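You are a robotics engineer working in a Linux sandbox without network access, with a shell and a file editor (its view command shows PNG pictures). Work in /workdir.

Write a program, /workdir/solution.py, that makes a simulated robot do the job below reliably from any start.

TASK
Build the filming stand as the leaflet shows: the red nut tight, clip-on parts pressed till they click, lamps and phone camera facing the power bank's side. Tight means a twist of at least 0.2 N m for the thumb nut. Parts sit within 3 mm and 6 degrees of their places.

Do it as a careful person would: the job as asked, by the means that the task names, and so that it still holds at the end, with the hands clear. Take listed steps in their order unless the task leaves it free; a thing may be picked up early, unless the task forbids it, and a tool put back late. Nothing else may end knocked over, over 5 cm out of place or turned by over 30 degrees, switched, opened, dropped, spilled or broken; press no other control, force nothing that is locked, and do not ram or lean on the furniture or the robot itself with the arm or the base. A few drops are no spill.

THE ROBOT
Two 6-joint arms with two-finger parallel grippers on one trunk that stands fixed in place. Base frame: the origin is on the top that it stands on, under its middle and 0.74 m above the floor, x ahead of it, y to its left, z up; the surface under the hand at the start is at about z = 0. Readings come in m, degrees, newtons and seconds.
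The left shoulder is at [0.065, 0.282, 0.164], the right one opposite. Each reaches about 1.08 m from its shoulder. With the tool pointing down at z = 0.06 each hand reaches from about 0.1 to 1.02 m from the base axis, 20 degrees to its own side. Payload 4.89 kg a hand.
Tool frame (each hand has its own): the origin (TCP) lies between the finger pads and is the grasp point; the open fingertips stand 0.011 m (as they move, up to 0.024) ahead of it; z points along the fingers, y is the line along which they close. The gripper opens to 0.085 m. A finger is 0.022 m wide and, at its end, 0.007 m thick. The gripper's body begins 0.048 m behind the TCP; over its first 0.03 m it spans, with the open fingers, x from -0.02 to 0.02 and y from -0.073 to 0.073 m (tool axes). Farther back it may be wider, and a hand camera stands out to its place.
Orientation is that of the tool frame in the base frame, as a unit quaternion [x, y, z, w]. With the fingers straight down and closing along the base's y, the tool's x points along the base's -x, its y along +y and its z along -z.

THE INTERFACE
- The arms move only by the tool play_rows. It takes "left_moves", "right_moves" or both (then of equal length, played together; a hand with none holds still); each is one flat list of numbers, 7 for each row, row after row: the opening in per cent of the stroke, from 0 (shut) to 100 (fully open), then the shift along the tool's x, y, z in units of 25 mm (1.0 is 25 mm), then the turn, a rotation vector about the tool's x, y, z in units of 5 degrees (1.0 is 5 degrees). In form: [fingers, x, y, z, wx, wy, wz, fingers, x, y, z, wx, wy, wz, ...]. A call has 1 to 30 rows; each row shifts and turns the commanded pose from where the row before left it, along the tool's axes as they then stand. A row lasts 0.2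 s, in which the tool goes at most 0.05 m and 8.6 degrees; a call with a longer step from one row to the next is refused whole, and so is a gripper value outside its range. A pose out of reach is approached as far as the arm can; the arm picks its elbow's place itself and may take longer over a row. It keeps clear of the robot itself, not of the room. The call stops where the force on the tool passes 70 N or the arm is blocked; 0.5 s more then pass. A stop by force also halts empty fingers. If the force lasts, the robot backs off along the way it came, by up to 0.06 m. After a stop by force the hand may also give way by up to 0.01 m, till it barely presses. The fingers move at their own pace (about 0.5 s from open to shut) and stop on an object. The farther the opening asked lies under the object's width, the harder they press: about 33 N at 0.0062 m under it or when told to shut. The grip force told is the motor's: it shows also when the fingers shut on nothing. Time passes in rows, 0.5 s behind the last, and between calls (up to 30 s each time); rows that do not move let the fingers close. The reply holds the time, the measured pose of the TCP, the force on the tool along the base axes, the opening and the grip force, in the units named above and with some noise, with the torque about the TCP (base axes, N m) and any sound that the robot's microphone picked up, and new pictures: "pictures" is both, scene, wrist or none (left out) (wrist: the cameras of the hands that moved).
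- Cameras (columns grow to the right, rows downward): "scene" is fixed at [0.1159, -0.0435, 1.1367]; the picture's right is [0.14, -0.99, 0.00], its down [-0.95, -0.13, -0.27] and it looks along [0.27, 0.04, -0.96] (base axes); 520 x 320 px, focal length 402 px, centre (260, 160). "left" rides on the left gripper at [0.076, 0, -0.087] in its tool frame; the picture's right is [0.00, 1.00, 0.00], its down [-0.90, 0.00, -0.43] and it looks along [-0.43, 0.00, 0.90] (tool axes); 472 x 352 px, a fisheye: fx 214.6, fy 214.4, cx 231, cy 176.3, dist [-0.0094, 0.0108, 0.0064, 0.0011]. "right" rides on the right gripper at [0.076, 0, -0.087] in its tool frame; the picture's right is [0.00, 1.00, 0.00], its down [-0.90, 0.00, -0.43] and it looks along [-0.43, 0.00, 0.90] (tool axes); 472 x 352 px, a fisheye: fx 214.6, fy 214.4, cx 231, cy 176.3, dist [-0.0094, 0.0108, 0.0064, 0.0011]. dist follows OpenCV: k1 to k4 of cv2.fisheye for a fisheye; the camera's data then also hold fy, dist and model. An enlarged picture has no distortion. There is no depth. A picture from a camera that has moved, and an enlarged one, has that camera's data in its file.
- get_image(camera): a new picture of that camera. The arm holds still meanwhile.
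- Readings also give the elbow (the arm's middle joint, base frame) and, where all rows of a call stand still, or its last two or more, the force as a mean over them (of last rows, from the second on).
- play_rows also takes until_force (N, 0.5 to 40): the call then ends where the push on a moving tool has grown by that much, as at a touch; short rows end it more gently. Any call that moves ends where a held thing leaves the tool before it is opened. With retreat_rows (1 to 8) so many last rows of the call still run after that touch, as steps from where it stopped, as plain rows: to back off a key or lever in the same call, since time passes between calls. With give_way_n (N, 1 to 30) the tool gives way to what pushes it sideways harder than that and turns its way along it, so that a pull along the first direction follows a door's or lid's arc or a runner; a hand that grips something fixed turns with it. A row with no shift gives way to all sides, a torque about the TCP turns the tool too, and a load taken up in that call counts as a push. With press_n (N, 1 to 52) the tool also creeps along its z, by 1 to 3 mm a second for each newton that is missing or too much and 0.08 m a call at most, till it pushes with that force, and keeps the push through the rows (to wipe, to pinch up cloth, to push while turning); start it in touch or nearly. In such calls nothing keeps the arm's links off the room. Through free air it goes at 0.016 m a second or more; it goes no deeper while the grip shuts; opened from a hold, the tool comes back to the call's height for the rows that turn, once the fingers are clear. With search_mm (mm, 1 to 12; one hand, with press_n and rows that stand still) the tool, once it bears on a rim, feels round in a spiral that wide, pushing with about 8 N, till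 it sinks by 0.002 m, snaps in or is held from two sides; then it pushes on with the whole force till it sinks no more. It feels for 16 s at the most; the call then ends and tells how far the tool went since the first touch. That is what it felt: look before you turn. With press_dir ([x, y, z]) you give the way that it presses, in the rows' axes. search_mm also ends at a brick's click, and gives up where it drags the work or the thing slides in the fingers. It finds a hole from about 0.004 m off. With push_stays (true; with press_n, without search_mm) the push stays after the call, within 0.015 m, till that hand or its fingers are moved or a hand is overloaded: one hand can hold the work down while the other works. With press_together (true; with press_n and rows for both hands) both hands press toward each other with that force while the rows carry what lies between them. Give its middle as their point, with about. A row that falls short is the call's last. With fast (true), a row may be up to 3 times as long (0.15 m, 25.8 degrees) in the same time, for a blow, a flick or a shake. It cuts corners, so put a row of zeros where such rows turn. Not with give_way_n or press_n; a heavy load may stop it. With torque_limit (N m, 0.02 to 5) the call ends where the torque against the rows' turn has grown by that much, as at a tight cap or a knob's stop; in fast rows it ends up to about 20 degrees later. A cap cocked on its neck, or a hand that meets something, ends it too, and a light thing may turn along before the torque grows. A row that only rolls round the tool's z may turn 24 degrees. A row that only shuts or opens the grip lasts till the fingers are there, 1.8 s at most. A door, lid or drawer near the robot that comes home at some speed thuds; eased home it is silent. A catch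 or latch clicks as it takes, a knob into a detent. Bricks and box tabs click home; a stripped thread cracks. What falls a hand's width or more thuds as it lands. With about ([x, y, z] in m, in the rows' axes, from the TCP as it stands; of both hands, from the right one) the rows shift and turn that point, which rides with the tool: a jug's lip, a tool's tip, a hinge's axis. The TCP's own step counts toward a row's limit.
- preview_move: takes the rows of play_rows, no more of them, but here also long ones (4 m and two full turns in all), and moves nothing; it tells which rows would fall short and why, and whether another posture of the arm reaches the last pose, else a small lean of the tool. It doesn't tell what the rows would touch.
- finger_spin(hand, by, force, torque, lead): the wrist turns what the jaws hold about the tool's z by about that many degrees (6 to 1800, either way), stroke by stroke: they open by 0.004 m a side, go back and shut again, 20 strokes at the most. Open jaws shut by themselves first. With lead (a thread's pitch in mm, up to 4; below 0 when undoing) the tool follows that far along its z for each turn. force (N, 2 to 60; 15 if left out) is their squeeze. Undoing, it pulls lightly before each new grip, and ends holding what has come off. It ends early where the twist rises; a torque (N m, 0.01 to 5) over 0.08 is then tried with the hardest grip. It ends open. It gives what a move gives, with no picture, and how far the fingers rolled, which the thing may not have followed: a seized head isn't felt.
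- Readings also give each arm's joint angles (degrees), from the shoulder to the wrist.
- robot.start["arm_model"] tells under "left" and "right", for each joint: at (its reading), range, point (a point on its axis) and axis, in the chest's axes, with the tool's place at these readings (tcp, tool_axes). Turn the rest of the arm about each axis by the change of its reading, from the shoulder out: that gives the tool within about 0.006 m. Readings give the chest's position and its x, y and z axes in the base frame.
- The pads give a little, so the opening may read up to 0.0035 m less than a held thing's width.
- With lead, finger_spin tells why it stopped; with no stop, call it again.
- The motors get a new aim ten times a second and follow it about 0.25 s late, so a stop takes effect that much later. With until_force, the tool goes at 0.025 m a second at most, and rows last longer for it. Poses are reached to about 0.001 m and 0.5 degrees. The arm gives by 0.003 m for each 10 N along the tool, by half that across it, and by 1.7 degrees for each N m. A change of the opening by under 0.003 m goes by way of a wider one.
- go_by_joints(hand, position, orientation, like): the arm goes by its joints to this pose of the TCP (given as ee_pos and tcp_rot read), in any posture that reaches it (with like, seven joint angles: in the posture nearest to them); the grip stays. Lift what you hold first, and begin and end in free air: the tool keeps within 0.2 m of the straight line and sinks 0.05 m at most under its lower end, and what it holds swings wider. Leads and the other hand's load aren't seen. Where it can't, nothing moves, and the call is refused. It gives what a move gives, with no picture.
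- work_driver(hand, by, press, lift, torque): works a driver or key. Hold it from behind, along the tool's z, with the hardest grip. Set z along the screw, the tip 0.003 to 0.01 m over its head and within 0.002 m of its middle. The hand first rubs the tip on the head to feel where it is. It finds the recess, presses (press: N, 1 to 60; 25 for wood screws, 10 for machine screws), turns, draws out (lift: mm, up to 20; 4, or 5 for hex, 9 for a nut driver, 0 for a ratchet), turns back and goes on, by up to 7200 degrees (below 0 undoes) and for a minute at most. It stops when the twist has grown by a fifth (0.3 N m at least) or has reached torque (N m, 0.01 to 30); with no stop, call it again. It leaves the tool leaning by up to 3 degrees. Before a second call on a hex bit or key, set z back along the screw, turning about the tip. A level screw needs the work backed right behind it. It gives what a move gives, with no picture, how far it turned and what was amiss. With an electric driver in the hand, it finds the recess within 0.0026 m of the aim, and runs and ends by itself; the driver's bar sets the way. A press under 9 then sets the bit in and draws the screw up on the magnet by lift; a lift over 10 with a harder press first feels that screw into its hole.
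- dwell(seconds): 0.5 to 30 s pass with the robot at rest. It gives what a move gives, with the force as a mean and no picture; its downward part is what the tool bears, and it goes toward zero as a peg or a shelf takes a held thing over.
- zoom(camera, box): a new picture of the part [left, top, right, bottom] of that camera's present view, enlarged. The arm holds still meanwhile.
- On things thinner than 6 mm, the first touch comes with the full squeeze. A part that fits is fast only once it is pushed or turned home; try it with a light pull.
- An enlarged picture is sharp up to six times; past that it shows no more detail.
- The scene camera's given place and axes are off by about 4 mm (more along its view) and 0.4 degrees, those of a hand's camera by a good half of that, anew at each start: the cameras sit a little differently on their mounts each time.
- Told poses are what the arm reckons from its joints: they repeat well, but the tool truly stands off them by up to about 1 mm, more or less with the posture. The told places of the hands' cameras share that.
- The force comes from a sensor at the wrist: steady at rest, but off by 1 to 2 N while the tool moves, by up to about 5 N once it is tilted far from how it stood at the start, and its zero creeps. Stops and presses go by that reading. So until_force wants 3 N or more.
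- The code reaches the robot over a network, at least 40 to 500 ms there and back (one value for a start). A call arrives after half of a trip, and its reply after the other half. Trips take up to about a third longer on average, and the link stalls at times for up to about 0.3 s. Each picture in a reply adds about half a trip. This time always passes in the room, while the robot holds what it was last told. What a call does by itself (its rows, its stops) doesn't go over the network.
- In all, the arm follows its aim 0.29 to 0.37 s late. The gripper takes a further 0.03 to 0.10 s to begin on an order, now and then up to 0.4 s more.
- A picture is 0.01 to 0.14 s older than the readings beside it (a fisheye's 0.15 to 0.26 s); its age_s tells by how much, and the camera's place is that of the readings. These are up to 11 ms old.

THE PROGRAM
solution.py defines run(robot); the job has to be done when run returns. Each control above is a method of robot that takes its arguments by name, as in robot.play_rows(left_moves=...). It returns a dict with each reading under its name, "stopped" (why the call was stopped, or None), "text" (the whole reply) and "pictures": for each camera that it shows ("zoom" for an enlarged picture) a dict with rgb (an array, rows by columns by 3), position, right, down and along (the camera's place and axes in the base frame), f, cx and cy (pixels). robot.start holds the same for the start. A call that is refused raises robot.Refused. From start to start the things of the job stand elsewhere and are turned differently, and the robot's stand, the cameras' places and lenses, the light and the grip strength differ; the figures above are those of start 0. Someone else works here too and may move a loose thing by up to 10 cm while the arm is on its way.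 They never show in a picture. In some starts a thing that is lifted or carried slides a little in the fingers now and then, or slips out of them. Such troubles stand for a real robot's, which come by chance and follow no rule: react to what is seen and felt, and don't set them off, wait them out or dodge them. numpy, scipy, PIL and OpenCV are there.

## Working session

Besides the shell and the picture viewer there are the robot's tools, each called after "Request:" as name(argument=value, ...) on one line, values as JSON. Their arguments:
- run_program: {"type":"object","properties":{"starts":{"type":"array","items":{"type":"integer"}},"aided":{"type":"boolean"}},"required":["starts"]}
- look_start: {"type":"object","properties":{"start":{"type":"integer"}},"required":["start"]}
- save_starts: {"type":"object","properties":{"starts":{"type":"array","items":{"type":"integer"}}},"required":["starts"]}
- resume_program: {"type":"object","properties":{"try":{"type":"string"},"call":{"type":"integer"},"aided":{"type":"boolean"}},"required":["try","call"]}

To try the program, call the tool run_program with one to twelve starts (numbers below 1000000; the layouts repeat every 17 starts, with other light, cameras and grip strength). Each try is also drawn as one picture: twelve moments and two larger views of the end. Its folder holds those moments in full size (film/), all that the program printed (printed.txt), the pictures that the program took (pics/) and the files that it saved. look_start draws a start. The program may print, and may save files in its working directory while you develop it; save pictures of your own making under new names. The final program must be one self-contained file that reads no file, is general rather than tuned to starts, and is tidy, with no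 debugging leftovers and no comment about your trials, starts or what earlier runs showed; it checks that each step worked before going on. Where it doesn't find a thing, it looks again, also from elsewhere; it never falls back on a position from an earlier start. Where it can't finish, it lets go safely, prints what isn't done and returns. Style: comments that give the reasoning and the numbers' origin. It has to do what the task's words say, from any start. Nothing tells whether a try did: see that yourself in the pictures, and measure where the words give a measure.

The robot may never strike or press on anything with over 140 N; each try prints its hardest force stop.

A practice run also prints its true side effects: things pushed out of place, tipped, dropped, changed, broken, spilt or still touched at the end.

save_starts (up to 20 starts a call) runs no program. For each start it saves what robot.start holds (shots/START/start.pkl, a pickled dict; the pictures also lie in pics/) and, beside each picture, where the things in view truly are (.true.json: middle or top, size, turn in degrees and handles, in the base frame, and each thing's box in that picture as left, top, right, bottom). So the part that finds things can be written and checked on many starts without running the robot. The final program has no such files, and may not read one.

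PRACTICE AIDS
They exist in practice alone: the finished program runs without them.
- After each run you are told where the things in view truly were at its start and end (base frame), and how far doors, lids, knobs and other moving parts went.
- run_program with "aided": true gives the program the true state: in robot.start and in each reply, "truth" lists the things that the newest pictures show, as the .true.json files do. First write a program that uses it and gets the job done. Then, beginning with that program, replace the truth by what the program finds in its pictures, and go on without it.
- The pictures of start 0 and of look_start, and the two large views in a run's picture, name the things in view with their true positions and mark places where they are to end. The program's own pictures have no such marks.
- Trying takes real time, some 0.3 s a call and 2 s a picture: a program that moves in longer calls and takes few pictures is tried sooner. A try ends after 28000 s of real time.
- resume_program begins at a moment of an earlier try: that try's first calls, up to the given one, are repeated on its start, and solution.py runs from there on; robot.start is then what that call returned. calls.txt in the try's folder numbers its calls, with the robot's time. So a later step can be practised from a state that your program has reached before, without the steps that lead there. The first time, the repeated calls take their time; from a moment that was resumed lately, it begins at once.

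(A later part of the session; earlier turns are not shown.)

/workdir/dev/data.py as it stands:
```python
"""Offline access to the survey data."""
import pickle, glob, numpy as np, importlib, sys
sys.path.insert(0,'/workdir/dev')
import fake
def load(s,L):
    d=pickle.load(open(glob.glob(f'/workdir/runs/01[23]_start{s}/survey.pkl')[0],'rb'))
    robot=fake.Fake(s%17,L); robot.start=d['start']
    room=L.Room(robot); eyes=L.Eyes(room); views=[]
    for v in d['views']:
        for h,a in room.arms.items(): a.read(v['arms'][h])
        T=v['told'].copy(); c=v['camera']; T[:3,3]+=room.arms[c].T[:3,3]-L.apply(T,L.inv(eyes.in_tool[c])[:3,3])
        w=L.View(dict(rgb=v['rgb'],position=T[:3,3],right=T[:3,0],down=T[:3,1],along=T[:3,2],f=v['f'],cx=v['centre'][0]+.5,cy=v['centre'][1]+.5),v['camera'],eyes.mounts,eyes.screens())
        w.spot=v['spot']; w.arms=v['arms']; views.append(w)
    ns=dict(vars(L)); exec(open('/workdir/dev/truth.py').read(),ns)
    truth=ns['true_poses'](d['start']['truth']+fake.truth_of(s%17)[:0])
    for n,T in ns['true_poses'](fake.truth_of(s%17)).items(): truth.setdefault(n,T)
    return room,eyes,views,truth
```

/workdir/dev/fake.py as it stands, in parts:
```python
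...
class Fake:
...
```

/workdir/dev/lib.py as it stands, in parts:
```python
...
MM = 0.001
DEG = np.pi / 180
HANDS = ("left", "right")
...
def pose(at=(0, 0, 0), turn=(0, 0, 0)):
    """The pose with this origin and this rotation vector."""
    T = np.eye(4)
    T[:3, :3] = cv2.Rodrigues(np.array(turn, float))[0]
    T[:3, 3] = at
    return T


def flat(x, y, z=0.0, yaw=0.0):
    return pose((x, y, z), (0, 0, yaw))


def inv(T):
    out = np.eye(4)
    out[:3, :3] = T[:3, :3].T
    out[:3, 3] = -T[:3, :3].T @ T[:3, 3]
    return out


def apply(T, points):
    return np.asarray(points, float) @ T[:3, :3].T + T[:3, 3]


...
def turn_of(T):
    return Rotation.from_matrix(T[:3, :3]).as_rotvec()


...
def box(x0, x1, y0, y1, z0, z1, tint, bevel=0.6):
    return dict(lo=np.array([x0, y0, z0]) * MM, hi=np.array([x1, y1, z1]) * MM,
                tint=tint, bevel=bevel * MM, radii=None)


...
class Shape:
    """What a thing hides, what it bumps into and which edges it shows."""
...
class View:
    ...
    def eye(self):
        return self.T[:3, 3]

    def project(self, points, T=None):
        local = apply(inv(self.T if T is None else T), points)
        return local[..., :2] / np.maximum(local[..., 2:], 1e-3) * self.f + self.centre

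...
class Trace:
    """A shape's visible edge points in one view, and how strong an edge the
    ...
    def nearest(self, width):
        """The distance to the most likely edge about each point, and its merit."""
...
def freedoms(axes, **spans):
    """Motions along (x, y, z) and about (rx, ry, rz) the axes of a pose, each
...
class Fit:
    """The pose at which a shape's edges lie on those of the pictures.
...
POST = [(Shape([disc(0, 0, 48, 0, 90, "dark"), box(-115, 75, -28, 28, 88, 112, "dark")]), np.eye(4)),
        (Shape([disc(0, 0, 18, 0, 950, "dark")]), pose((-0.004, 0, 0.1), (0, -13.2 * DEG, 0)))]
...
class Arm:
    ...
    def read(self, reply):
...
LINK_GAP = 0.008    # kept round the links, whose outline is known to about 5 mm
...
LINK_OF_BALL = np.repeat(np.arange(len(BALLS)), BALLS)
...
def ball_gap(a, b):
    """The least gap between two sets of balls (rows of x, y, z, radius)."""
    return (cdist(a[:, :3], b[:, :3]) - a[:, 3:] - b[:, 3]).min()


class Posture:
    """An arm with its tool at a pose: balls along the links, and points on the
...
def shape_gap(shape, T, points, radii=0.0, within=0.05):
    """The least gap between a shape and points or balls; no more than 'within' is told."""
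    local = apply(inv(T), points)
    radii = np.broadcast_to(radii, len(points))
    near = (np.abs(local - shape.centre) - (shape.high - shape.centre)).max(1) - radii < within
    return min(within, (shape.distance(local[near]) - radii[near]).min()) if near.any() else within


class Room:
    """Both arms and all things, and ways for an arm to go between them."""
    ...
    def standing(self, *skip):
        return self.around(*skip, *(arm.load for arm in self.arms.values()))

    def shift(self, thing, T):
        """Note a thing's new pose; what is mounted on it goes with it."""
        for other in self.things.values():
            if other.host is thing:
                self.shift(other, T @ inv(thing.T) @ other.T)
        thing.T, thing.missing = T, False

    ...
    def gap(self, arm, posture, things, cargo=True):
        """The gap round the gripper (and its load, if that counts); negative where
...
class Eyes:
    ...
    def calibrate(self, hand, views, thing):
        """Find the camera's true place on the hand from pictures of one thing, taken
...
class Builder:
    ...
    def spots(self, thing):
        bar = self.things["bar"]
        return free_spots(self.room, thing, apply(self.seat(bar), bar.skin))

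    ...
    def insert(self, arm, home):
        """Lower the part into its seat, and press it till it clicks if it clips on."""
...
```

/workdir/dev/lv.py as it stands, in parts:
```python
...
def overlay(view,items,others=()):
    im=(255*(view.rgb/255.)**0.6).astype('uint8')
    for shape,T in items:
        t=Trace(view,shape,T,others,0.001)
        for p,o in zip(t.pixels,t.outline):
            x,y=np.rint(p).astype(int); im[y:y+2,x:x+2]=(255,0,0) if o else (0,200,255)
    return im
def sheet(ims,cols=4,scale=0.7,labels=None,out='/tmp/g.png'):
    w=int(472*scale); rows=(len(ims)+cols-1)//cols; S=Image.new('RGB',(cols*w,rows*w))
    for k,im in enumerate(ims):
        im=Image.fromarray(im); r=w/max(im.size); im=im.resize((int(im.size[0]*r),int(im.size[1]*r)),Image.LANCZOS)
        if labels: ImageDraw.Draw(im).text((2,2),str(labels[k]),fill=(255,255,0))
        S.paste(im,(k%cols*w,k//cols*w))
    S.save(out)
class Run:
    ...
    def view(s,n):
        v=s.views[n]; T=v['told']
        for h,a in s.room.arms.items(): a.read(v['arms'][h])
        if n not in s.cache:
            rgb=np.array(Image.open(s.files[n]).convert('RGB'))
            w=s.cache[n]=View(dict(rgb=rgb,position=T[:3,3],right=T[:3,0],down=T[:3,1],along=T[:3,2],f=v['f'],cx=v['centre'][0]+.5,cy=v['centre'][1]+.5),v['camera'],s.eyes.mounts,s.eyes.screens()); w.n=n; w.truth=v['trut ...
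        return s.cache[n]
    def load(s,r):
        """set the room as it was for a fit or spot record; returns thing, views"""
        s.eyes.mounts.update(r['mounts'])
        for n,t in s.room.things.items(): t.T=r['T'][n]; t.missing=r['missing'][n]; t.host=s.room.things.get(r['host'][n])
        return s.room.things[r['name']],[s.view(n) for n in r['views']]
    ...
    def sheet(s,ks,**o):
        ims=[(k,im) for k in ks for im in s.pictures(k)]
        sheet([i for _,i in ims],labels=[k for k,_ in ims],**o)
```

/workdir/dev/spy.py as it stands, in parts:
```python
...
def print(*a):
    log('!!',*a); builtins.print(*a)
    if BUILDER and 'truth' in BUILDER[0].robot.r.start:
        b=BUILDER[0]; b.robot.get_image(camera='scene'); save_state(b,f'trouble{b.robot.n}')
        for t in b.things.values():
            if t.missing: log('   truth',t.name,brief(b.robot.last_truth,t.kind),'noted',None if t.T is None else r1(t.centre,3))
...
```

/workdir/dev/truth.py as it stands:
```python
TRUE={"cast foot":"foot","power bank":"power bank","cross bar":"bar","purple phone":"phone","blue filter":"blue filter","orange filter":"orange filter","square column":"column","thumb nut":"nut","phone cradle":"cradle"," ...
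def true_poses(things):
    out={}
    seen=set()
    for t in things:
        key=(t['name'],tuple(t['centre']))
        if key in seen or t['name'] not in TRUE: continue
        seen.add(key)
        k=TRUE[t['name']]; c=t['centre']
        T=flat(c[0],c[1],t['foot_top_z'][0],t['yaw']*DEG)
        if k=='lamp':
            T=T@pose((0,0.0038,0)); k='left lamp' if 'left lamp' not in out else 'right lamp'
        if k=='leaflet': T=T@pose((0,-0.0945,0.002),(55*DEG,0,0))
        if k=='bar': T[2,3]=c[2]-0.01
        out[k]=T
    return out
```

View /tmp/g.png

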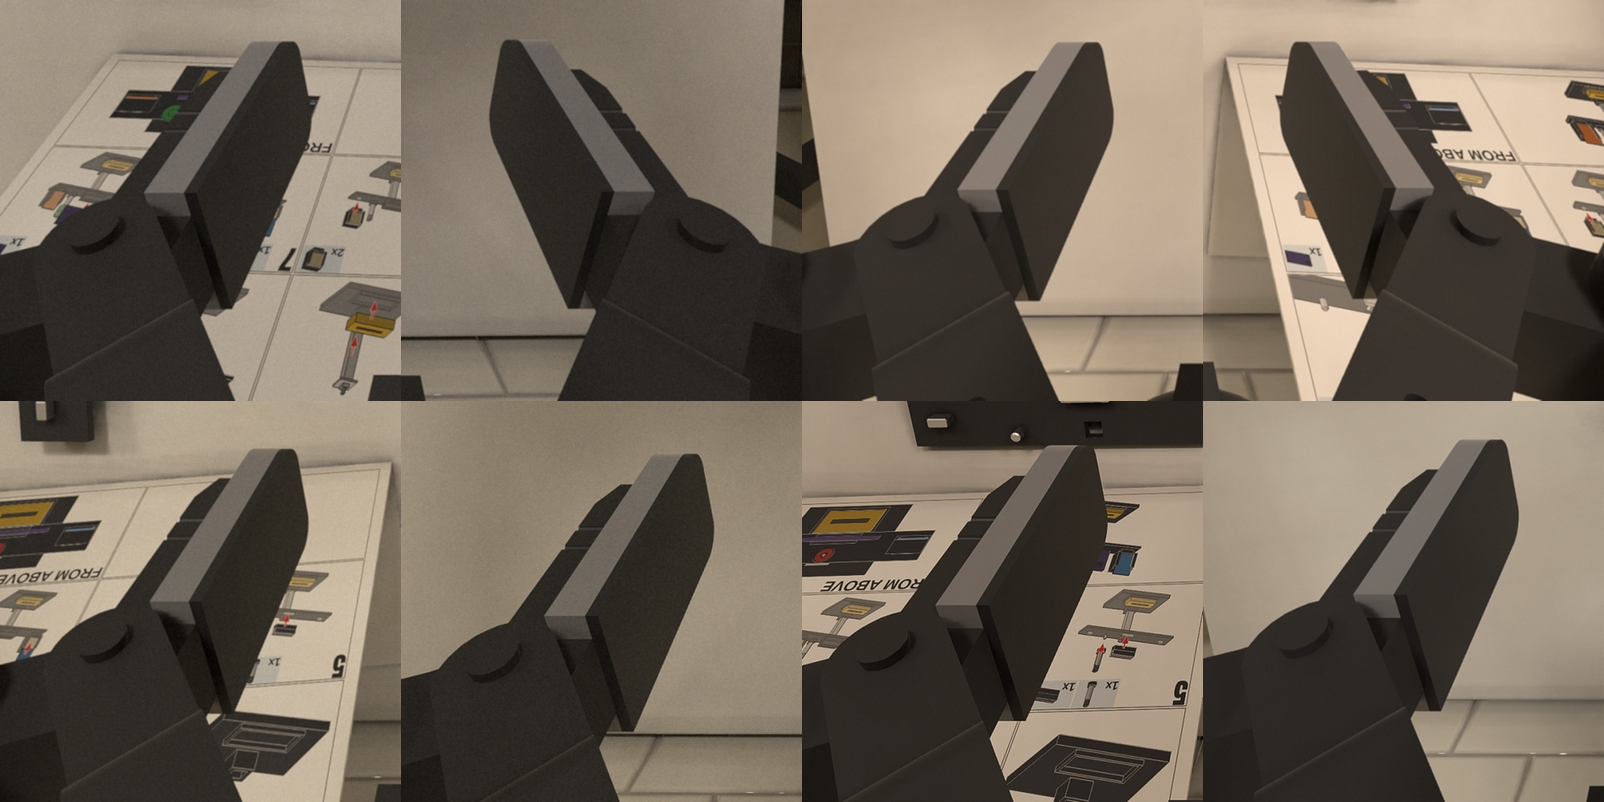

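```bash
cd /workdir && cat > /tmp/pads.py <<'E'
import sys; sys.path.insert(0,'/workdir/dev')
from lv import *
import pickle
D=[]
for s in (34,36,38,39,42,43,45,46,48,50):
    R=Run(f'023_start{s}'); p=R.of('pads')[0]
    for n,T in p['truth'].items(): R.room.shift(R.room.things[n],T)
    foot=R.room.things['foot']
    for h in HANDS:
        fv=[R.view(n) for n in p[h+'foot']]; foot.T=p['truth']['foot']
        R.eyes.calibrate(h,fv,foot)
        ft=[t for v in fv for t in Fit(foot.shape,foot.T,[v],freedoms(foot.T,x=.001,y=.001,rz=.002,z=.001,rx=.01,ry=.01),R.room.standing(foot),4).traces]
        sets=[]
        for key in ('pads','pads2'):
            pv=[R.view(n) for n in p[h+key]]; tool=R.room.arms[h].T; w=R.room.arms[h].opening
            for v in pv: v.screens=[]
            sets.append((pv,tool,w))
        D.append((s,h,foot.T.copy(),ft,sets,R.eyes.mounts[h].copy()))
def shape(d,w): return Shape([box(d[0],d[1],*sorted((s*(w/2/MM+d[2]),s*(w/2/MM+d[3]))),d[4],d[5],'dark',0) for s in (-1,1)],spacing=1.0)
d=np.array([-11,11,0,7.5,-26.5,10.])
for it in range(3):
    offs=[];E={}
    for s,h,FT,ft,sets,M in D:
        for pv,tool,w in sets[:1]:
            f=Fit(shape(d,w),tool,pv,freedoms(tool,x=.004,y=.003,z=.004,rz=.004)); o=(inv(tool)@f.T)[:3,3]/MM; offs.append(o)
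            f0=Fit(shape(d,w),f.T,pv,freedoms(tool,x=1e-5,y=1e-5,z=1e-5))
            for t in f0.traces:
                t=Trace(t.view,f0.shape,f.T,(),0.002); g,su=t.nearest(0.6*MM*t.scale)
                for q,gg,ss,nn,px in zip(t.local/MM,g,su,t.normal,t.pixels):
                    key=('x0' if abs(q[0]-d[0])<.01 else 'x1' if abs(q[0]-d[1])<.01 else '')+('y0' if abs(abs(q[1])-w/2/MM-d[2])<.01 else 'y1' if abs(abs(q[1])-w/2/MM-d[3])<.01 else '')+('z0' if abs(q[2]-d[4])<.01 else 'z1' if abs(q[2]-d[5])<.01 else '')
                    row=np.zeros(6)
                    for k,name in enumerate(('x0','x1','y0','y1','z0','z1')):
                        if name in key:
                            e=np.eye(3)[k//2]*(np.sign(q[1]) if k//2==1 else 1)
                            row[k]=(t.view.project(apply(f.T,(q+e)*MM))-px)@nn
                    E.setdefault(key,[]).append((gg/np.abs(row).max(),ss,row/np.abs(row).max()))
    offs=np.array(offs); print('offset mean',offs.mean(0).round(2),'sd',offs.std(0).round(2))
    A=[];b=[]
    for key,v in E.items():
        sg=np.array([np.sign(r[np.abs(r).argmax()]) for _,_,r in v]); g=np.array([a for a,_,_ in v])*sg; su=np.array([a for _,a,_ in v]); row=np.mean([r*k for (_,_,r),k in zip(v,sg)],0)
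        print('  ',key,len(v),'med %.2f mad %.2f sure %.2f'%(np.median(g),np.median(abs(g-np.median(g))),su.mean()),row.round(1))
        A.append(row); b.append(np.median(g))
    A=np.array(A); step=np.linalg.solve(A.T@A+0.05*np.eye(6),A.T@np.array(b)); m=offs.mean(0)
    d=d+step+np.array([m[0],m[0],0,0,m[2],m[2]]); print(d.round(2))
ims=[]
for s,h,FT,ft,sets,M in D[:2]:
    pv,tool,w=sets[0]; f=Fit(shape(d,w),tool,pv,freedoms(tool,x=.004,y=.003,z=.004,rz=.004)); ims+=[overlay(v,[(f.shape,f.T)]) for v in pv]
sheet(ims,4,0.9)
E
timeout 550 python3 /tmp/pads.py | tail -32
```

```text
   y1z0 880 med -0.07 mad 0.15 sure 0.57 [ 0.   0.   0.   1.  -0.8  0. ]
   y0z0 880 med 0.51 mad 0.16 sure 0.75 [ 0.   0.   1.   0.  -0.7  0. ]
   y0z1 880 med 0.01 mad 0.18 sure 0.85 [ 0.   0.   1.   0.   0.  -0.4]
   x0z0 280 med -0.03 mad 0.16 sure 0.72 [0.7 0.  0.  0.  1.  0. ]
   x1z0 280 med 0.06 mad 0.15 sure 0.85 [0. 1. 0. 0. 1. 0.]
   x1z1 280 med -0.29 mad 0.53 sure 0.72 [0.  1.  0.  0.  0.  0.7]
   x1y1 1440 med -0.05 mad 0.06 sure 0.97 [0.  0.8 0.  1.  0.  0. ]
   x0y0 1440 med 0.53 mad 0.13 sure 0.91 [0.5 0.  1.  0.  0.  0. ]
   x1y0 1440 med 0.14 mad 0.30 sure 0.27 [0.  0.7 1.  0.  0.  0. ]
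[-12.58   9.17   0.28   7.46 -25.37  11.15]
offset mean [ 1.24 -0.04 -0.87] sd [0.33 0.31 0.6 ]
   y1z0 840 med -0.06 mad 0.14 sure 0.55 [ 0.   0.   0.   1.  -0.8  0. ]
   y0z0 840 med 0.26 mad 0.18 sure 0.86 [ 0.   0.   1.   0.  -0.7  0. ]
   y0z1 840 med -0.10 mad 0.19 sure 0.96 [ 0.   0.   1.   0.   0.  -0.4]
   x0z0 280 med -0.10 mad 0.22 sure 0.71 [0.7 0.  0.  0.  1.  0. ]
   x1z0 280 med -0.02 mad 0.32 sure 0.93 [0. 1. 0. 0. 1. 0.]
   x1z1 280 med -0.20 mad 0.54 sure 0.50 [0.  1.  0.  0.  0.  0.7]
   x1y1 1440 med -0.10 mad 0.04 sure 0.96 [0.  0.8 0.  1.  0.  0. ]
   x0y0 1440 med 0.13 mad 0.03 sure 0.99 [0.5 0.  1.  0.  0.  0. ]
   x1y0 1440 med 0.33 mad 0.08 sure 0.36 [0.  0.7 1.  0.  0.  0. ]
[-11.38  10.4    0.43   7.36 -26.3   10.26]
offset mean [ 0.02 -0.04  0.19] sd [0.34 0.32 0.69]
   y1z0 840 med -0.10 mad 0.15 sure 0.66 [ 0.   0.   0.   1.  -0.8  0. ]
   y0z0 840 med 0.36 mad 0.24 sure 0.90 [ 0.   0.   1.   0.  -0.7  0. ]
   y0z1 840 med -0.16 mad 0.18 sure 0.95 [ 0.   0.   1.   0.   0.  -0.4]
   x0z0 240 med -0.17 mad 0.27 sure 0.72 [0.7 0.  0.  0.  1.  0. ]
   x1z0 240 med -0.25 mad 0.30 sure 0.94 [0. 1. 0. 0. 1. 0.]
   x1z1 240 med -0.09 mad 0.28 sure 0.38 [0.  1.  0.  0.  0.  0.7]
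   x1y1 1440 med -0.01 mad 0.03 sure 0.95 [0.  0.8 0.  1.  0.  0. ]
   x0y0 1440 med -0.00 mad 0.02 sure 0.99 [0.5 0.  1.  0.  0.  0. ]
   x1y0 1440 med 0.19 mad 0.07 sure 0.37 [0.  0.7 1.  0.  0.  0. ]
[-11.4   10.41   0.51   7.25 -26.29  10.54]
```

View /tmp/g.png

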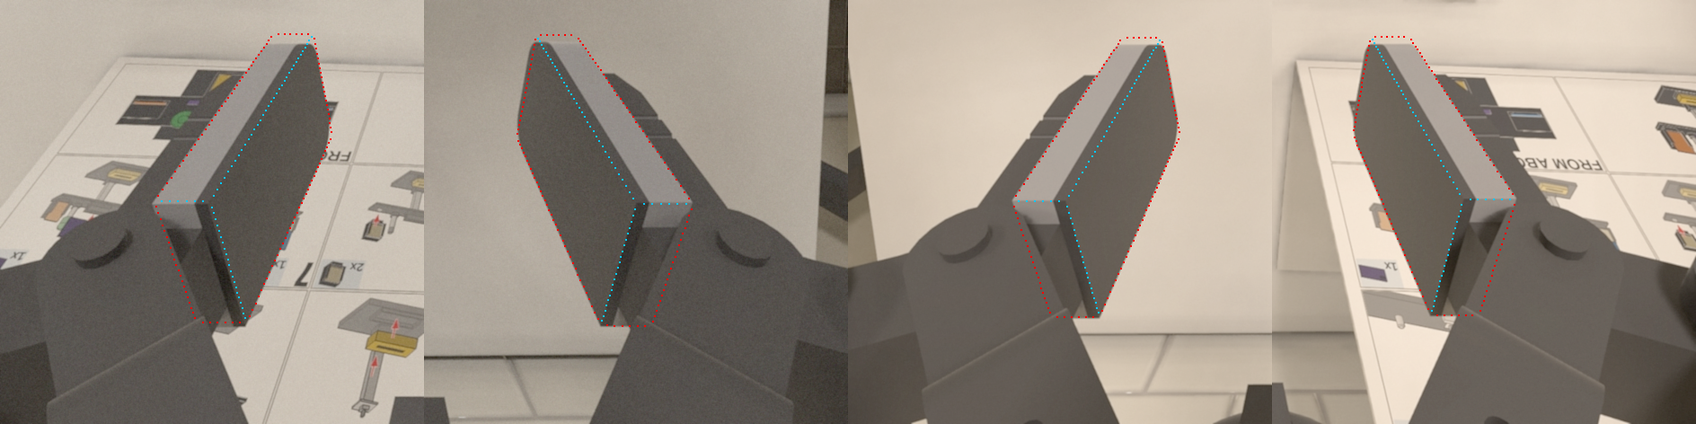

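```bash
cd /workdir && python3 - <<'E'
s=open('/tmp/pads.py').read()
s=s[:s.index("def shape(d,w)")]+'''
def shape(d,w): return Shape([box(10.9,11,*sorted((s*(w/2/MM+d[0]),s*(w/2/MM+d[1]))),d[2],d[3],'pale',0) for s in (-1,1)],spacing=1.0)
d=np.array([2.3,7.5,-26.5,8.])
def targets(d,pv,tool,w):
    f=Fit(shape(d,w),tool,pv,freedoms(tool,x=.004,y=.003,z=.004,rz=.004,rx=.004,ry=.004))
    return f
def joint(FT,ft,tool,pt,usefoot=True):
    def misfit(x):
        parts=[x[:3]/(2.5*MM),x[3:6]/(0.25*DEG),x[6:10]/0.005]
        for ts,A in ((ft if usefoot else [],FT@flat(x[6],x[7],x[9],x[8])),(pt,tool)):
            for t in ts:
                px=t.view.project(apply(A,t.local),t.view.told@pose(x[:3],x[3:6]))
                parts.append((((px-t.pixels)*t.normal).sum(1)-t.gap)*t.sure*t.weight/(1+t.gap**2)/3)
        return np.concatenate(parts)
    return least_squares(misfit,np.zeros(10),x_scale=MM).x
for it in range(3):
    offs=[];E={}
    for s,h,FT,ft,sets,M in D:
        for pv,tool,w in sets:
            f=targets(d,pv,tool,w); o=(inv(tool)@f.T); offs.append([*apply(o,(.011,0,-.01))/MM-(11,0,-10),*turn_of(o)/DEG,f.score])
            for t in f.traces:
                t=Trace(t.view,f.shape,f.T,(),0.002); g,su=t.nearest(0.6*MM*t.scale)
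                for q,gg,ss,nn,px in zip(t.local/MM,g,su,t.normal,t.pixels):
                    for k,val in enumerate((abs(q[1])-w/2/MM,)*2+(q[2],)*2):
                        if abs(val-d[k])<.01:
                            e=np.eye(3)[1+k//2]*(np.sign(q[1]) if k<2 else 1); sl=(t.view.project(apply(f.T,(q+e)*MM))-px)@nn
                            if abs(sl)>1: E.setdefault(k,[]).append(gg/sl)
    offs=np.array(offs); print('offset mean',offs.mean(0).round(2),'sd',offs.std(0).round(2),'pads-pads2 mean',(offs[::2]-offs[1::2]).mean(0).round(2),'sd',(offs[::2]-offs[1::2]).std(0).round(2))
    print([(k,round(np.median(v),2),round(np.median(abs(v-np.median(v))),2)) for k,v in sorted(E.items())])
    m=offs.mean(0); d=d+[np.median(E[k]) for k in range(4)]
    # a shift along the ray is made up for by the sizes; the face stays at x=11
    lam=-m[0]/(76-11); d[2:]+=m[2]+lam*(-87+10)*1; d[:2]+=-lam*(42.6+d[:2]); print(d.round(2))
for s,h,FT,ft,sets,M in D:
    pv,tool,w=sets[1]; pt=targets(d,pv,tool,w).traces
    a=joint(FT,ft,tool,pt); b=joint(FT,ft,tool,pt,False)
    print(s,h[0],'foot',(M[:3,3]/MM).round(1),(turn_of(M)/DEG).round(2),'joint',(a[:3]/MM).round(1),(a[3:6]/DEG).round(2),'z',round(a[9]/MM,1),'pads',(b[:3]/MM).round(1),(b[3:6]/DEG).round(2))
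'''
open('/tmp/pads.py','w').write(s)
E
timeout 550 python3 /tmp/pads.py | tail -32
```

```text
offset mean [-0.67 -0.03  0.23  0.   -0.01 -0.    0.97] sd [0.34 0.32 0.44 0.03 0.01 0.03 0.01] pads-pads2 mean [-0.02  0.    0.    0.    0.    0.   -0.  ] sd [0.04 0.03 0.09 0.02 0.02 0.02 0.01]
[(0, np.float64(0.02), np.float64(0.03)), (1, np.float64(-0.07), np.float64(0.03)), (2, np.float64(0.0), np.float64(0.07)), (3, np.float64(-0.14), np.float64(0.14))]
[  1.86   6.92 -27.06   7.3 ]
offset mean [ 0.01 -0.03  0.13  0.   -0.02 -0.    0.97] sd [0.33 0.31 0.43 0.03 0.01 0.03 0.01] pads-pads2 mean [-0.01  0.    0.    0.    0.01 -0.   -0.  ] sd [0.04 0.03 0.11 0.02 0.01 0.02 0.01]
[(0, np.float64(-0.0), np.float64(0.03)), (1, np.float64(-0.01), np.float64(0.02)), (2, np.float64(0.02), np.float64(0.07)), (3, np.float64(-0.32), np.float64(0.15))]
[  1.86   6.92 -26.9    7.11]
offset mean [ 0.01 -0.03  0.01  0.   -0.01 -0.    0.97] sd [0.33 0.31 0.43 0.04 0.01 0.03 0.01] pads-pads2 mean [-0.02  0.    0.    0.    0.    0.   -0.01] sd [0.04 0.03 0.09 0.03 0.01 0.02 0.01]
[(0, np.float64(-0.01), np.float64(0.03)), (1, np.float64(-0.01), np.float64(0.02)), (2, np.float64(-0.01), np.float64(0.07)), (3, np.float64(-0.05), np.float64(0.14))]
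[  1.87   6.92 -26.88   7.09]
34 l foot [ 0.3  0.9 -1.8] [-0.09 -0.03 -0.02] joint [ 0.2  0.5 -1.6] [-0.14 -0.    0.02] z -0.3 pads [ 0.2  0.8 -1.6] [ 0.02 -0.04  0.03]
34 r foot [ 0.8  0.2 -4.9] [-0.03  0.16  0.05] joint [ 0.6 -0.1 -5. ] [-0.09  0.21  0.03] z -0.0 pads [ 0.8  0.1 -5. ] [0.04 0.07 0.01]
36 l foot [ 0.3 -0.3 -2.7] [ 0.01  0.02 -0.  ] joint [ 0.2 -0.5 -2.5] [-0.01  0.04  0.01] z -0.3 pads [ 0.3 -0.5 -2.5] [-0.01  0.01  0.01]
36 r foot [-1.1 -1.2  1.5] [-0.04 -0.11 -0.05] joint [-0.8 -1.3  0.8] [-0.13 -0.16 -0.06] z 0.6 pads [-0.9 -1.1  0.7] [-0.02 -0.11 -0.06]
38 l foot [-0.3  0.7  1.4] [-0.11 -0.03 -0.01] joint [-0.1  0.6  1.4] [-0.13 -0.05 -0.04] z -0.0 pads [-0.2  0.7  1.3] [-0.05  0.   -0.04]
38 r foot [-1.6  1.   1. ] [-0.13 -0.14 -0.03] joint [-1.6  1.5  0.8] [-0.07 -0.13 -0.07] z 0.3 pads [-1.7  1.5  0.8] [-0.03 -0.09 -0.09]
39 l foot [ 0.4  2.1 -3.2] [-0.02 -0.1  -0.04] joint [ 0.4  1.8 -2.9] [-0.05 -0.12  0.01] z -0.4 pads [ 0.2  1.9 -3. ] [ 0.01 -0.02  0.03]
39 r foot [0.7 1.3 3.9] [-0.03  0.16  0.06] joint [-0.1  1.4  3.9] [0.   0.3  0.17] z 0.0 pads [0.1 1.4 3.9] [0.   0.13 0.15]
42 l foot [0.1 2.6 3.6] [-0.29  0.14  0.07] joint [-0.4  2.5  3.5] [-0.33  0.2   0.2 ] z 0.1 pads [-0.2  2.8  3.4] [-0.08  0.11  0.18]
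42 r foot [ 1.9  2.4 -4.3] [-0.04  0.07  0.04] joint [ 2.3  1.7 -4.7] [-0.21 -0.01  0.06] z 0.1 pads [ 2.1  1.9 -4.7] [-0.06  0.07  0.07]
43 l foot [ 1.3 -0.7 -1.3] [ 0.1   0.01 -0.02] joint [ 2.2 -0.6 -0.9] [ 0.14 -0.16 -0.1 ] z -0.3 pads [ 2.  -0.7 -0.9] [ 0.07 -0.04 -0.07]
43 r foot [-0.9  2.4  1. ] [-0.02  0.01  0.01] joint [-0.7  3.2  1. ] [ 0.11 -0.01 -0.06] z 0.3 pads [-0.6  3.1  1. ] [ 0.03 -0.04 -0.05]
45 l foot [1.6 3.6 3.8] [-0.23  0.02 -0.02] joint [2.1 3.9 4. ] [-0.16 -0.07 -0.03] z -0.2 pads [1.9 4.  4. ] [-0.06  0.03  0.01]
45 r foot [-0.3 -0.2  2.6] [ 0.   -0.11 -0.04] joint [0.2 0.  2. ] [-0.01 -0.18 -0.16] z 0.6 pads [0. 0. 2.] [ 0.01 -0.09 -0.14]
46 l foot [-2.1  0.5  2.3] [ 0.04 -0.07 -0.02] joint [-2.1  0.6  2.6] [ 0.1  -0.08 -0.  ] z -0.3 pads [-2.1  0.6  2.7] [ 0.07 -0.07  0.  ]
46 r foot [-1.2  0.4 -1.5] [-0.02  0.04  0.03] joint [-1.5  0.3 -2.5] [-0.12  0.1   0.1 ] z 0.9 pads [-1.3  0.4 -2.5] [-0.03 -0.01  0.09]
48 l foot [ 0.1  1.  -1.3] [ 0.02  0.03 -0.  ] joint [ 0.7  1.8 -0.9] [ 0.2  -0.09 -0.05] z -0.2 pads [ 0.5  1.6 -0.8] [ 0.09  0.03 -0.01]
48 r foot [-0.4  1.8 -2. ] [-0.05  0.05  0.02] joint [-0.4  1.6 -2.4] [-0.13  0.03  0.08] z 0.3 pads [-0.4  1.7 -2.5] [-0.03  0.08  0.11]
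50 l foot [-3.5  4.3  2.3] [-0.09 -0.04  0.  ] joint [-3.8  4.8  3. ] [ 0.05 -0.02  0.11] z -0.4 pads [-3.7  4.6  3. ] [-0.01 -0.05  0.12]
50 r foot [ 0.2 -0.1 -0.6] [ 0.07  0.02 -0.  ] joint [0.4 0.2 0.4] [ 0.22  0.   -0.07] z -0.8 pads [0.4 0.  0.4] [ 0.11 -0.01 -0.07]
```

```bash
cd /workdir && python3 - <<'E'
s=open('/tmp/pads.py').read()
s=s[:s.index("for it in range(3):")]
s=s.replace("/(1+t.gap**2)/3)","/(1+t.gap**2)*(0.33 if ts is ft else WP))")
s+='''
d=np.array([1.87,6.92,-26.88,7.09]); rows=[]
for s,h,FT,ft,sets,M in D:
    out=[]
    for pv,tool,w in sets:
        pt=targets(d,pv,tool,w).traces
        WP=10; out.append(joint(FT,ft,tool,pt,False)[:6])
    WP=0.33; a=joint(FT,ft,tool,pt)[:6]
    rows.append(np.array(out+[a])/([MM]*3+[DEG]*3))
    print(s,h[0],*[r.round(2) for r in rows[-1][:,3:]])
rows=np.array(rows)
for i,j in ((0,1),(0,2),(1,2)): print(i,j,(rows[:,i]-rows[:,j]).mean(0).round(2),(rows[:,i]-rows[:,j]).std(0).round(2))
print(rows[:,0].mean(0).round(2),rows[:,0].std(0).round(2))
'''
open('/tmp/pads2.py','w').write(s)
E
timeout 550 python3 /tmp/pads2.py | tail -32
```

```text
34 l [0.01 0.01 0.15] [ 0.15 -0.2   0.1 ] [-0.14 -0.    0.02]
34 r [-0.02  0.36 -0.02] [ 0.18  0.22 -0.05] [-0.09  0.21  0.03]
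36 l [ 0.1   0.   -0.04] [-0.03  0.01  0.01] [-0.02  0.04  0.01]
36 r [-0.04 -0.22 -0.01] [-0.11 -0.23 -0.02] [-0.14 -0.16 -0.06]
38 l [-0.07  0.02 -0.13] [-0.1   0.05 -0.07] [-0.13 -0.05 -0.04]
38 r [-0.03 -0.19 -0.08] [-0.04 -0.14 -0.1 ] [-0.07 -0.13 -0.07]
39 l [ 0.03 -0.1   0.01] [ 0.11 -0.1   0.07] [-0.05 -0.12  0.01]
39 r [-0.04  0.34  0.18] [0.04 0.31 0.13] [-0.    0.3   0.17]
42 l [-0.28  0.23  0.16] [-0.18  0.19  0.35] [-0.33  0.2   0.2 ]
42 r [-0.17  0.02  0.09] [-0.09  0.07  0.09] [-0.21 -0.01  0.06]
43 l [ 0.25 -0.21 -0.04] [ 0.17 -0.18 -0.03] [ 0.14 -0.16 -0.1 ]
43 r [ 0.21 -0.06 -0.13] [ 0.2  -0.05 -0.08] [ 0.11 -0.01 -0.06]
45 l [-0.17 -0.01 -0.1 ] [-0.07 -0.02  0.03] [-0.16 -0.07 -0.03]
45 r [ 0.11 -0.2  -0.09] [-0.06 -0.18 -0.2 ] [-0.01 -0.18 -0.16]
46 l [ 0.16 -0.09 -0.04] [ 0.15 -0.14  0.02] [ 0.1  -0.08 -0.  ]
46 r [0.07 0.07 0.17] [-0.06 -0.02  0.11] [-0.12  0.1   0.1 ]
48 l [-0.18  0.33 -0.13] [ 0.42  0.14 -0.07] [ 0.2  -0.09 -0.05]
48 r [-0.18  0.11  0.05] [-0.02  0.2   0.1 ] [-0.14  0.03  0.08]
50 l [0.11 0.06 0.09] [ 0.12 -0.09  0.19] [ 0.05 -0.02  0.11]
50 r [ 0.29 -0.01  0.04] [ 0.31  0.02 -0.11] [ 0.22  0.   -0.07]
0 1 [-0.08 -0.09  0.01 -0.05  0.03 -0.02] [0.19 0.32 0.1  0.16 0.08 0.08]
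0 2 [-0.07  0.06 -0.03  0.05  0.03 -0.  ] [0.22 0.23 0.09 0.11 0.1  0.06]
1 2 [ 0.01  0.15 -0.04  0.1   0.    0.02] [0.2  0.14 0.04 0.09 0.09 0.05]
[-0.18  1.24 -0.02  0.01  0.02  0.01] [1.42 1.47 2.72 0.15 0.17 0.1 ]
```

```bash
cd /workdir && cp dev/lib.py dev/oldlib.py && cat > /tmp/pv.py <<'E'
import sys,re,pickle; sys.path.insert(0,'/workdir/dev')
from lv import *
S=[]
for s in (34,36,38,39,42,43,45,46,48,50):
    R=Run(f'023_start{s}')
    for r in R.of('preview'):
        m=re.search(r'\(row (\d+): ([^;]*);',r['text'])
        k,why=(int(m[1])-1,m[2]) if m else (29,'ok')
        if k<14: continue
        for j in range(13,min(k+1,29)): S.append((r['hand'],r['path'][j],why if j==k else 'ok',(s,len(S)) ))
pickle.dump((S,R.start),open('/workdir/dev/previews.pkl','wb'))
from collections import Counter
print(Counter(w for _,_,w,_ in S))
room=R.room
names='base shoulder upper elbow fore w1 w2 w3'.split()
rows=[]
for h,T,w,_ in S:
    arm=room.arms[h]; p=Posture(arm,T,0.085); L=p.links
    G={n:L[LINK_OF_BALL==k] for k,n in enumerate(names)}; G['tool']=np.column_stack([p.hand,np.zeros(len(p.hand))])
    g={f'{a}-{b}':ball_gap(G[a],G[b]) for a in ('tool','w1','w2','w3') for b in ('base','shoulder','upper')}
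    g['tool-fore']=ball_gap(G['tool'],G['fore']); g['w3-fore']=ball_gap(G['w3'],G['fore'])
    for a in ('tool','w1','w2','w3','fore'):
        for i,(sh,W) in enumerate(POST): g[f'{a}-post{i}']=shape_gap(sh,W,G[a][:,:3],G[a][:,3],0.1)
    rows.append((w,g,room.gap(arm,p,[])))
keys=list(rows[0][1]); ok=np.array([[g[k] for k in keys] for w,g,_ in rows if w=='ok'])/MM; bad=np.array([[g[k] for k in keys] for w,g,_ in rows if 'body' in w])/MM
lo=ok.min(0)
print({k:round(v) for k,v in zip(keys,lo)})
best=(bad-lo).argmin(1)
for i,k in enumerate(keys):
    if (best==i).any(): print(k,np.sort(bad[best==i,i]).round().astype(int))
print('my gap on refused',np.sort([round(x*1000) for w,g,x in rows if 'body' in w]))
print('ok but I refuse',np.mean([x<0 for w,g,x in rows if w=='ok']))
E
timeout 500 python3 /tmp/pv.py
```

```text
Counter({'ok': 4971, "the arm would meet the robot's body": 165, 'the arm would meet the other arm': 1})
{'tool-base': 10, 'tool-shoulder': 2, 'tool-upper': 22, 'w1-base': 27, 'w1-shoulder': 45, 'w1-upper': 45, 'w2-base': 78, 'w2-shoulder': 35, 'w2-upper': 31, 'w3-base': 80, 'w3-shoulder': 53, 'w3-upper': 62, 'tool-fore': -28, 'w3-fore': 27, 'tool-post0': -13, 'tool-post1': 0, 'w1-post0': -9, 'w1-post1': 17, 'w2-post0': -10, 'w2-post1': 11, 'w3-post0': 8, 'w3-post1': 11, 'fore-post0': 71, 'fore-post1': 46}
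tool-base [ 7  8  9 10 11 13 13 13 14 14 14 15 17 17 17 19 22 22 23 24 25 27 27 27
 27 28 28 28 28 30 31 31 32 32 33 34 34 36]
tool-shoulder [-3 -2  3  4 12 12]
tool-upper [16 16 17 17 17 17 18 18 19 19 19 20 20 20 21 21 23 23 24 24 25 26 26 26
 26 27 28 28 28 28 28 29 29 29 29 29 30 30 30 30 30 30 30 30 30 30 30 30
 30 30 31 31 31 32 32 32 32 32 32 32 32 32 33 33 33 33 33 33 33 33 33 33
 33 34 34 35 35 35 36 36 36 36 36 37 37 38 38]
w1-base [19 22 22 23 24 28]
w1-shoulder [40 40 41 45]
w2-base [75 75 76 77 78 79 79]
w2-shoulder [28]
w3-base [75 93]
w3-shoulder [55 58 59]
w3-upper [66]
w3-fore [48]
tool-post0 [-13 -12 -11 -10  -9]
tool-post1 [-2]
w1-post1 [18]
w2-post0 [-14]
fore-post0 [100]
my gap on refused [-1000 -1000 -1000 -1000 -1000 -1000 -1000 -1000 -1000 -1000 -1000 -1000
 -1000 -1000 -1000 -1000 -1000 -1000 -1000 -1000 -1000 -1000 -1000 -1000
 -1000 -1000 -1000 -1000 -1000 -1000 -1000 -1000 -1000 -1000 -1000 -1000
 -1000 -1000 -1000 -1000 -1000 -1000 -1000 -1000 -1000 -1000 -1000 -1000
 -1000 -1000 -1000 -1000 -1000 -1000 -1000 -1000 -1000 -1000 -1000 -1000
 -1000 -1000 -1000 -1000 -1000 -1000 -1000 -1000 -1000 -1000 -1000 -1000
 -1000 -1000 -1000 -1000 -1000 -1000 -1000 -1000 -1000 -1000 -1000 -1000
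 -1000 -1000 -1000 -1000 -1000 -1000 -1000 -1000 -1000 -1000 -1000 -1000
 -1000 -1000 -1000 -1000 -1000 -1000 -1000 -1000 -1000 -1000 -1000 -1000
 -1000 -1000 -1000 -1000 -1000 -1000 -1000 -1000 -1000 -1000 -1000    12
    14    18    23    25    27    29    35    40    41    41    46    48
    50    50    50    50    50    50    50    50    50    50    50    50
    50    50    50    50    50    50    50    50    50    50    50    50
    50    50    50    50    50    50    50    50    50]
ok but I refuse 0.36612351639509155
```

```bash
cd /workdir && cat > /tmp/pv2.py <<'E'
import sys,re,pickle; sys.path.insert(0,'/workdir/dev')
from lv import *
S,start=pickle.load(open('/workdir/dev/previews.pkl','rb'))
robot=fake.Fake(0,L); robot.start=start; room=Room(robot)
names='base shoulder upper elbow fore w1 w2 w3'.split()
P={f'z{z}':[(0,0,z)] for z in (10,-20,-50,-80,-110,-140)}
P.update(cam=[(81,0,-100)],tips=[(0,s*46,0) for s in(-1,1)],knuck=[(0,s*55,-65) for s in(-1,1)],rear=[(-43,0,-100)])
rows=[]
for h,T,w,_ in S:
    arm=room.arms[h]; p=Posture(arm,T,0.085); Lk=p.links
    G={n:Lk[LINK_OF_BALL==k] for k,n in enumerate(names)}
    for k,v in P.items(): G[k]=np.column_stack([apply(T,np.array(v)*MM),np.zeros(len(v))])
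    g={f'{a}-{b}':ball_gap(G[a],G[b]) for a in list(P)+['w1','w2','w3'] for b in ('base','shoulder','upper','fore') if not(b=='fore' and a[0]=='w')}
    for a in list(P)+['w1','w2','w3']:
        for i,(sh,W) in enumerate(POST): g[f'{a}-post{i}']=shape_gap(sh,W,G[a][:,:3],G[a][:,3],0.15)
    why=[]
    moving=Lk[LINK_OF_BALL>0]
    if (moving[:,2]-moving[:,3]).min()<LINK_GAP: why.append('table')
    if p.hand[:,2].min()<0: why.append('handtable')
    if ball_gap(p.tool,Lk[LINK_OF_BALL==4])<0: why.append('fore')
    if min(shape_gap(sh,W,p.hand) for sh,W in POST)<=0: why.append('post')
    if min(shape_gap(sh,W,moving[:,:3],moving[:,3]) for sh,W in POST)<=LINK_GAP: why.append('linkpost')
    rows.append((w,g,why,room.gap(arm,p,[])))
from collections import Counter
print(Counter(tuple(y) for w,g,y,x in rows if w=='ok' and x<0))
keys=list(rows[0][1]); ok=np.array([[g[k] for k in keys] for w,g,*_ in rows if w=='ok'])/MM; bad=np.array([[g[k] for k in keys] for w,g,*_ in rows if 'body' in w])/MM
lo=ok.min(0); left=np.ones(len(bad),bool)
for it in range(14):
    cover=(bad<lo+1.5)&left[:,None]; i=cover.sum(0).argmax()
    if not cover[:,i].any(): break
    print(keys[i],round(lo[i]),cover[:,i].sum(),'ok lost',(ok[:,i]<lo[i]+1.5).sum()); left&=~cover[:,i]
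print('left',left.sum(),[(keys[(b-lo).argmin()],round((b-lo).min())) for b in bad[left]])
print({k:round(v) for k,v in zip(keys,lo) if 'post' not in k})
E
timeout 500 python3 /tmp/pv2.py
```

```text
Counter({(): 1548, ('post',): 214, ('fore',): 33, ('handtable',): 20, ('linkpost',): 5})
tips-upper 44 20 ok lost 2
w2-base 78 18 ok lost 7
cam-upper 48 16 ok lost 5
tips-base 27 9 ok lost 1
rear-shoulder 45 4 ok lost 3
z-80-base 96 3 ok lost 2
cam-shoulder 32 3 ok lost 2
tips-shoulder 25 3 ok lost 2
z-20-shoulder 37 2 ok lost 1
z-50-post0 -4 2 ok lost 1
tips-post0 -10 2 ok lost 2
knuck-upper 57 1 ok lost 2
w1-post0 -9 1 ok lost 1
w1-post1 17 1 ok lost 1
left 80 [('tips-base', 19), ('knuck-upper', 6), ('tips-upper', 4), ('tips-base', 15), ('tips-upper', 7), ('tips-upper', 2), ('cam-upper', 2), ('tips-base', 23), ('tips-base', 5), ('tips-base', 16), ('tips-upper', 3), ('tips-upper', 4), ('z-20-base', 12), ('tips-base', 16), ('tips-base', 19), ('tips-shoulder', 2), ('z10-base', 5), ('knuck-upper', 4), ('tips-upper', 4), ('knuck-upper', 8), ('tips-upper', 5), ('z-20-base', 13), ('knuck-upper', 4), ('tips-base', 2), ('tips-upper', 7), ('tips-base', 3), ('tips-upper', 4), ('knuck-upper', 8), ('tips-upper', 4), ('knuck-upper', 3), ('tips-upper', 7), ('tips-upper', 5), ('knuck-upper', 10), ('knuck-upper', 8), ('knuck-upper', 4), ('tips-upper', 5), ('tips-upper', 5), ('z-50-post0', 11), ('knuck-upper', 2), ('tips-base', 17), ('cam-shoulder', 3), ('tips-base', 19), ('z-20-base', 27), ('tips-base', 11), ('knuck-upper', 2), ('tips-upper', 5), ('knuck-upper', 2), ('tips-upper', 7), ('knuck-upper', 7), ('tips-upper', 2), ('tips-upper', 6), ('z-20-shoulder', 6), ('tips-upper', 3), ('tips-upper', 2), ('tips-upper', 4), ('tips-base', 11), ('tips-base', 11), ('knuck-upper', 5), ('tips-base',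 13), ('tips-base', 9), ('tips-upper', 2), ('tips-base', 19), ('knuck-upper', 7), ('tips-base', 15), ('tips-upper', 3), ('tips-upper', 3), ('tips-upper', 5), ('tips-upper', 5), ('z-20-base', 4), ('tips-upper', 3), ('knuck-upper', 7), ('tips-base', 13), ('tips-base', 19), ('tips-shoulder', 2), ('tips-base', 25), ('knuck-post1', 3), ('knuck-upper', 8), ('tips-upper', 5), ('tips-base', 4), ('tips-base', 2)]
{'z10-base': 37, 'z10-shoulder': 26, 'z10-upper': 36, 'z10-fore': 131, 'z-20-base': 61, 'z-20-shoulder': 37, 'z-20-upper': 46, 'z-20-fore': 109, 'z-50-base': 80, 'z-50-shoulder': 48, 'z-50-upper': 57, 'z-50-fore': 90, 'z-80-base': 96, 'z-80-shoulder': 62, 'z-80-upper': 71, 'z-80-fore': 76, 'z-110-base': 107, 'z-110-shoulder': 81, 'z-110-upper': 90, 'z-110-fore': 69, 'z-140-base': 122, 'z-140-shoulder': 95, 'z-140-upper': 104, 'z-140-fore': 69, 'cam-base': 39, 'cam-shoulder': 32, 'cam-upper': 48, 'cam-fore': 2, 'tips-base': 27, 'tips-shoulder': 25, 'tips-upper': 44, 'tips-fore': 120, 'knuck-base': 49, 'knuck-shoulder': 33, 'knuck-upper': 57, 'knuck-fore': 77, 'rear-base': 81, 'rear-shoulder': 45, 'rear-upper': 54, 'rear-fore': 33, 'w1-base': 27, 'w1-shoulder': 45, 'w1-upper': 45, 'w2-base': 78, 'w2-shoulder': 35, 'w2-upper': 31, 'w3-base': 80, 'w3-shoulder': 53, 'w3-upper': 62}
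```

```bash
cd /workdir && cat > dev/mkdata.py <<'E'
"""One-off: survey views of all runs with calibrated cameras -> dev/sets/N.pkl (uses oldlib)"""
import sys,pickle,os; sys.path.insert(0,'/workdir/dev')
import oldlib; sys.modules['lib']=oldlib
from lv import *
import data
os.makedirs('/workdir/dev/sets',exist_ok=True)
ns=dict(vars(L)); exec(open('/workdir/dev/truth.py').read(),ns)
def save(s,start,views,arms,truth):
    start={k:v for k,v in start.items() if k!='truth'}
    for p in start['pictures'].values(): p['rgb']=np.zeros_like(p['rgb'])
    pickle.dump(dict(start=start,truth=truth,views=[dict(rgb=v.rgb,T=v.T,f=v.f,centre=v.centre,camera=v.camera,arms=a) for v,a in zip(views,arms)]),open(f'/workdir/dev/sets/{s}.pkl','wb'))
for s in range(17,34):
    room,eyes,allv,truth=data.load(s,L); foot=room.things['foot']; foot.T=truth['foot']
    for h in HANDS: eyes.calibrate(h,[v for v in allv if v.camera==h and v.spot=='cal'] or [v for v in allv if v.camera==h],foot)
    vs=[v for v in allv if v.spot!='cal']; save(s,room.robot.start,vs,[v.arms for v in vs],truth)
for s in (2,4,5,8,11,12):
    R=Run(f'022_start{s}'); R.eyes.mounts.update(R.fits[0]['mounts']); ns_=R.spots[0]['views']
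    save(s,R.start,[R.view(n) for n in ns_],[R.views[n]['arms'] for n in ns_],ns['true_poses'](R.start['truth']))
for s in (34,36,38,39,42,43,45,46,48,50):
    R=Run(f'023_start{s}'); p=R.of('pads')[0]; foot=R.room.things['foot']
    for h in HANDS: foot.T=p['truth']['foot']; R.eyes.calibrate(h,[R.view(n) for n in p[h+'foot']],foot)
    save(s,R.start,[R.view(n) for n in p['survey']],[R.views[n]['arms'] for n in p['survey']],p['truth'])
E
timeout 570 python3 dev/mkdata.py; ls dev/sets | wc -l; du -sh dev/sets
```

```text
33
469M	dev/sets
```

```bash
cd /workdir && cat > /tmp/a.py <<'E'
import sys; sys.path.insert(0,'/workdir/dev')
from lv import *
ims=[]
for s in (5,11):
    R=Run(f'022_start{s}')
    ks=[r['k'] for r in R.fits if r['name']=='microphone'][:5]
    for k in (ks[0],ks[1],ks[3],ks[4]):
        th,views=R.load(R.fits[k]); v=views[0]
        ims.append((255*(v.rgb/255.)**0.6).astype('uint8') if s==11 else overlay(v,[(th.shape,R.fits[k]['after'])]))
sheet(ims,4,0.8)
E
timeout 120 python3 /tmp/a.py
```

```text
(no output)
```

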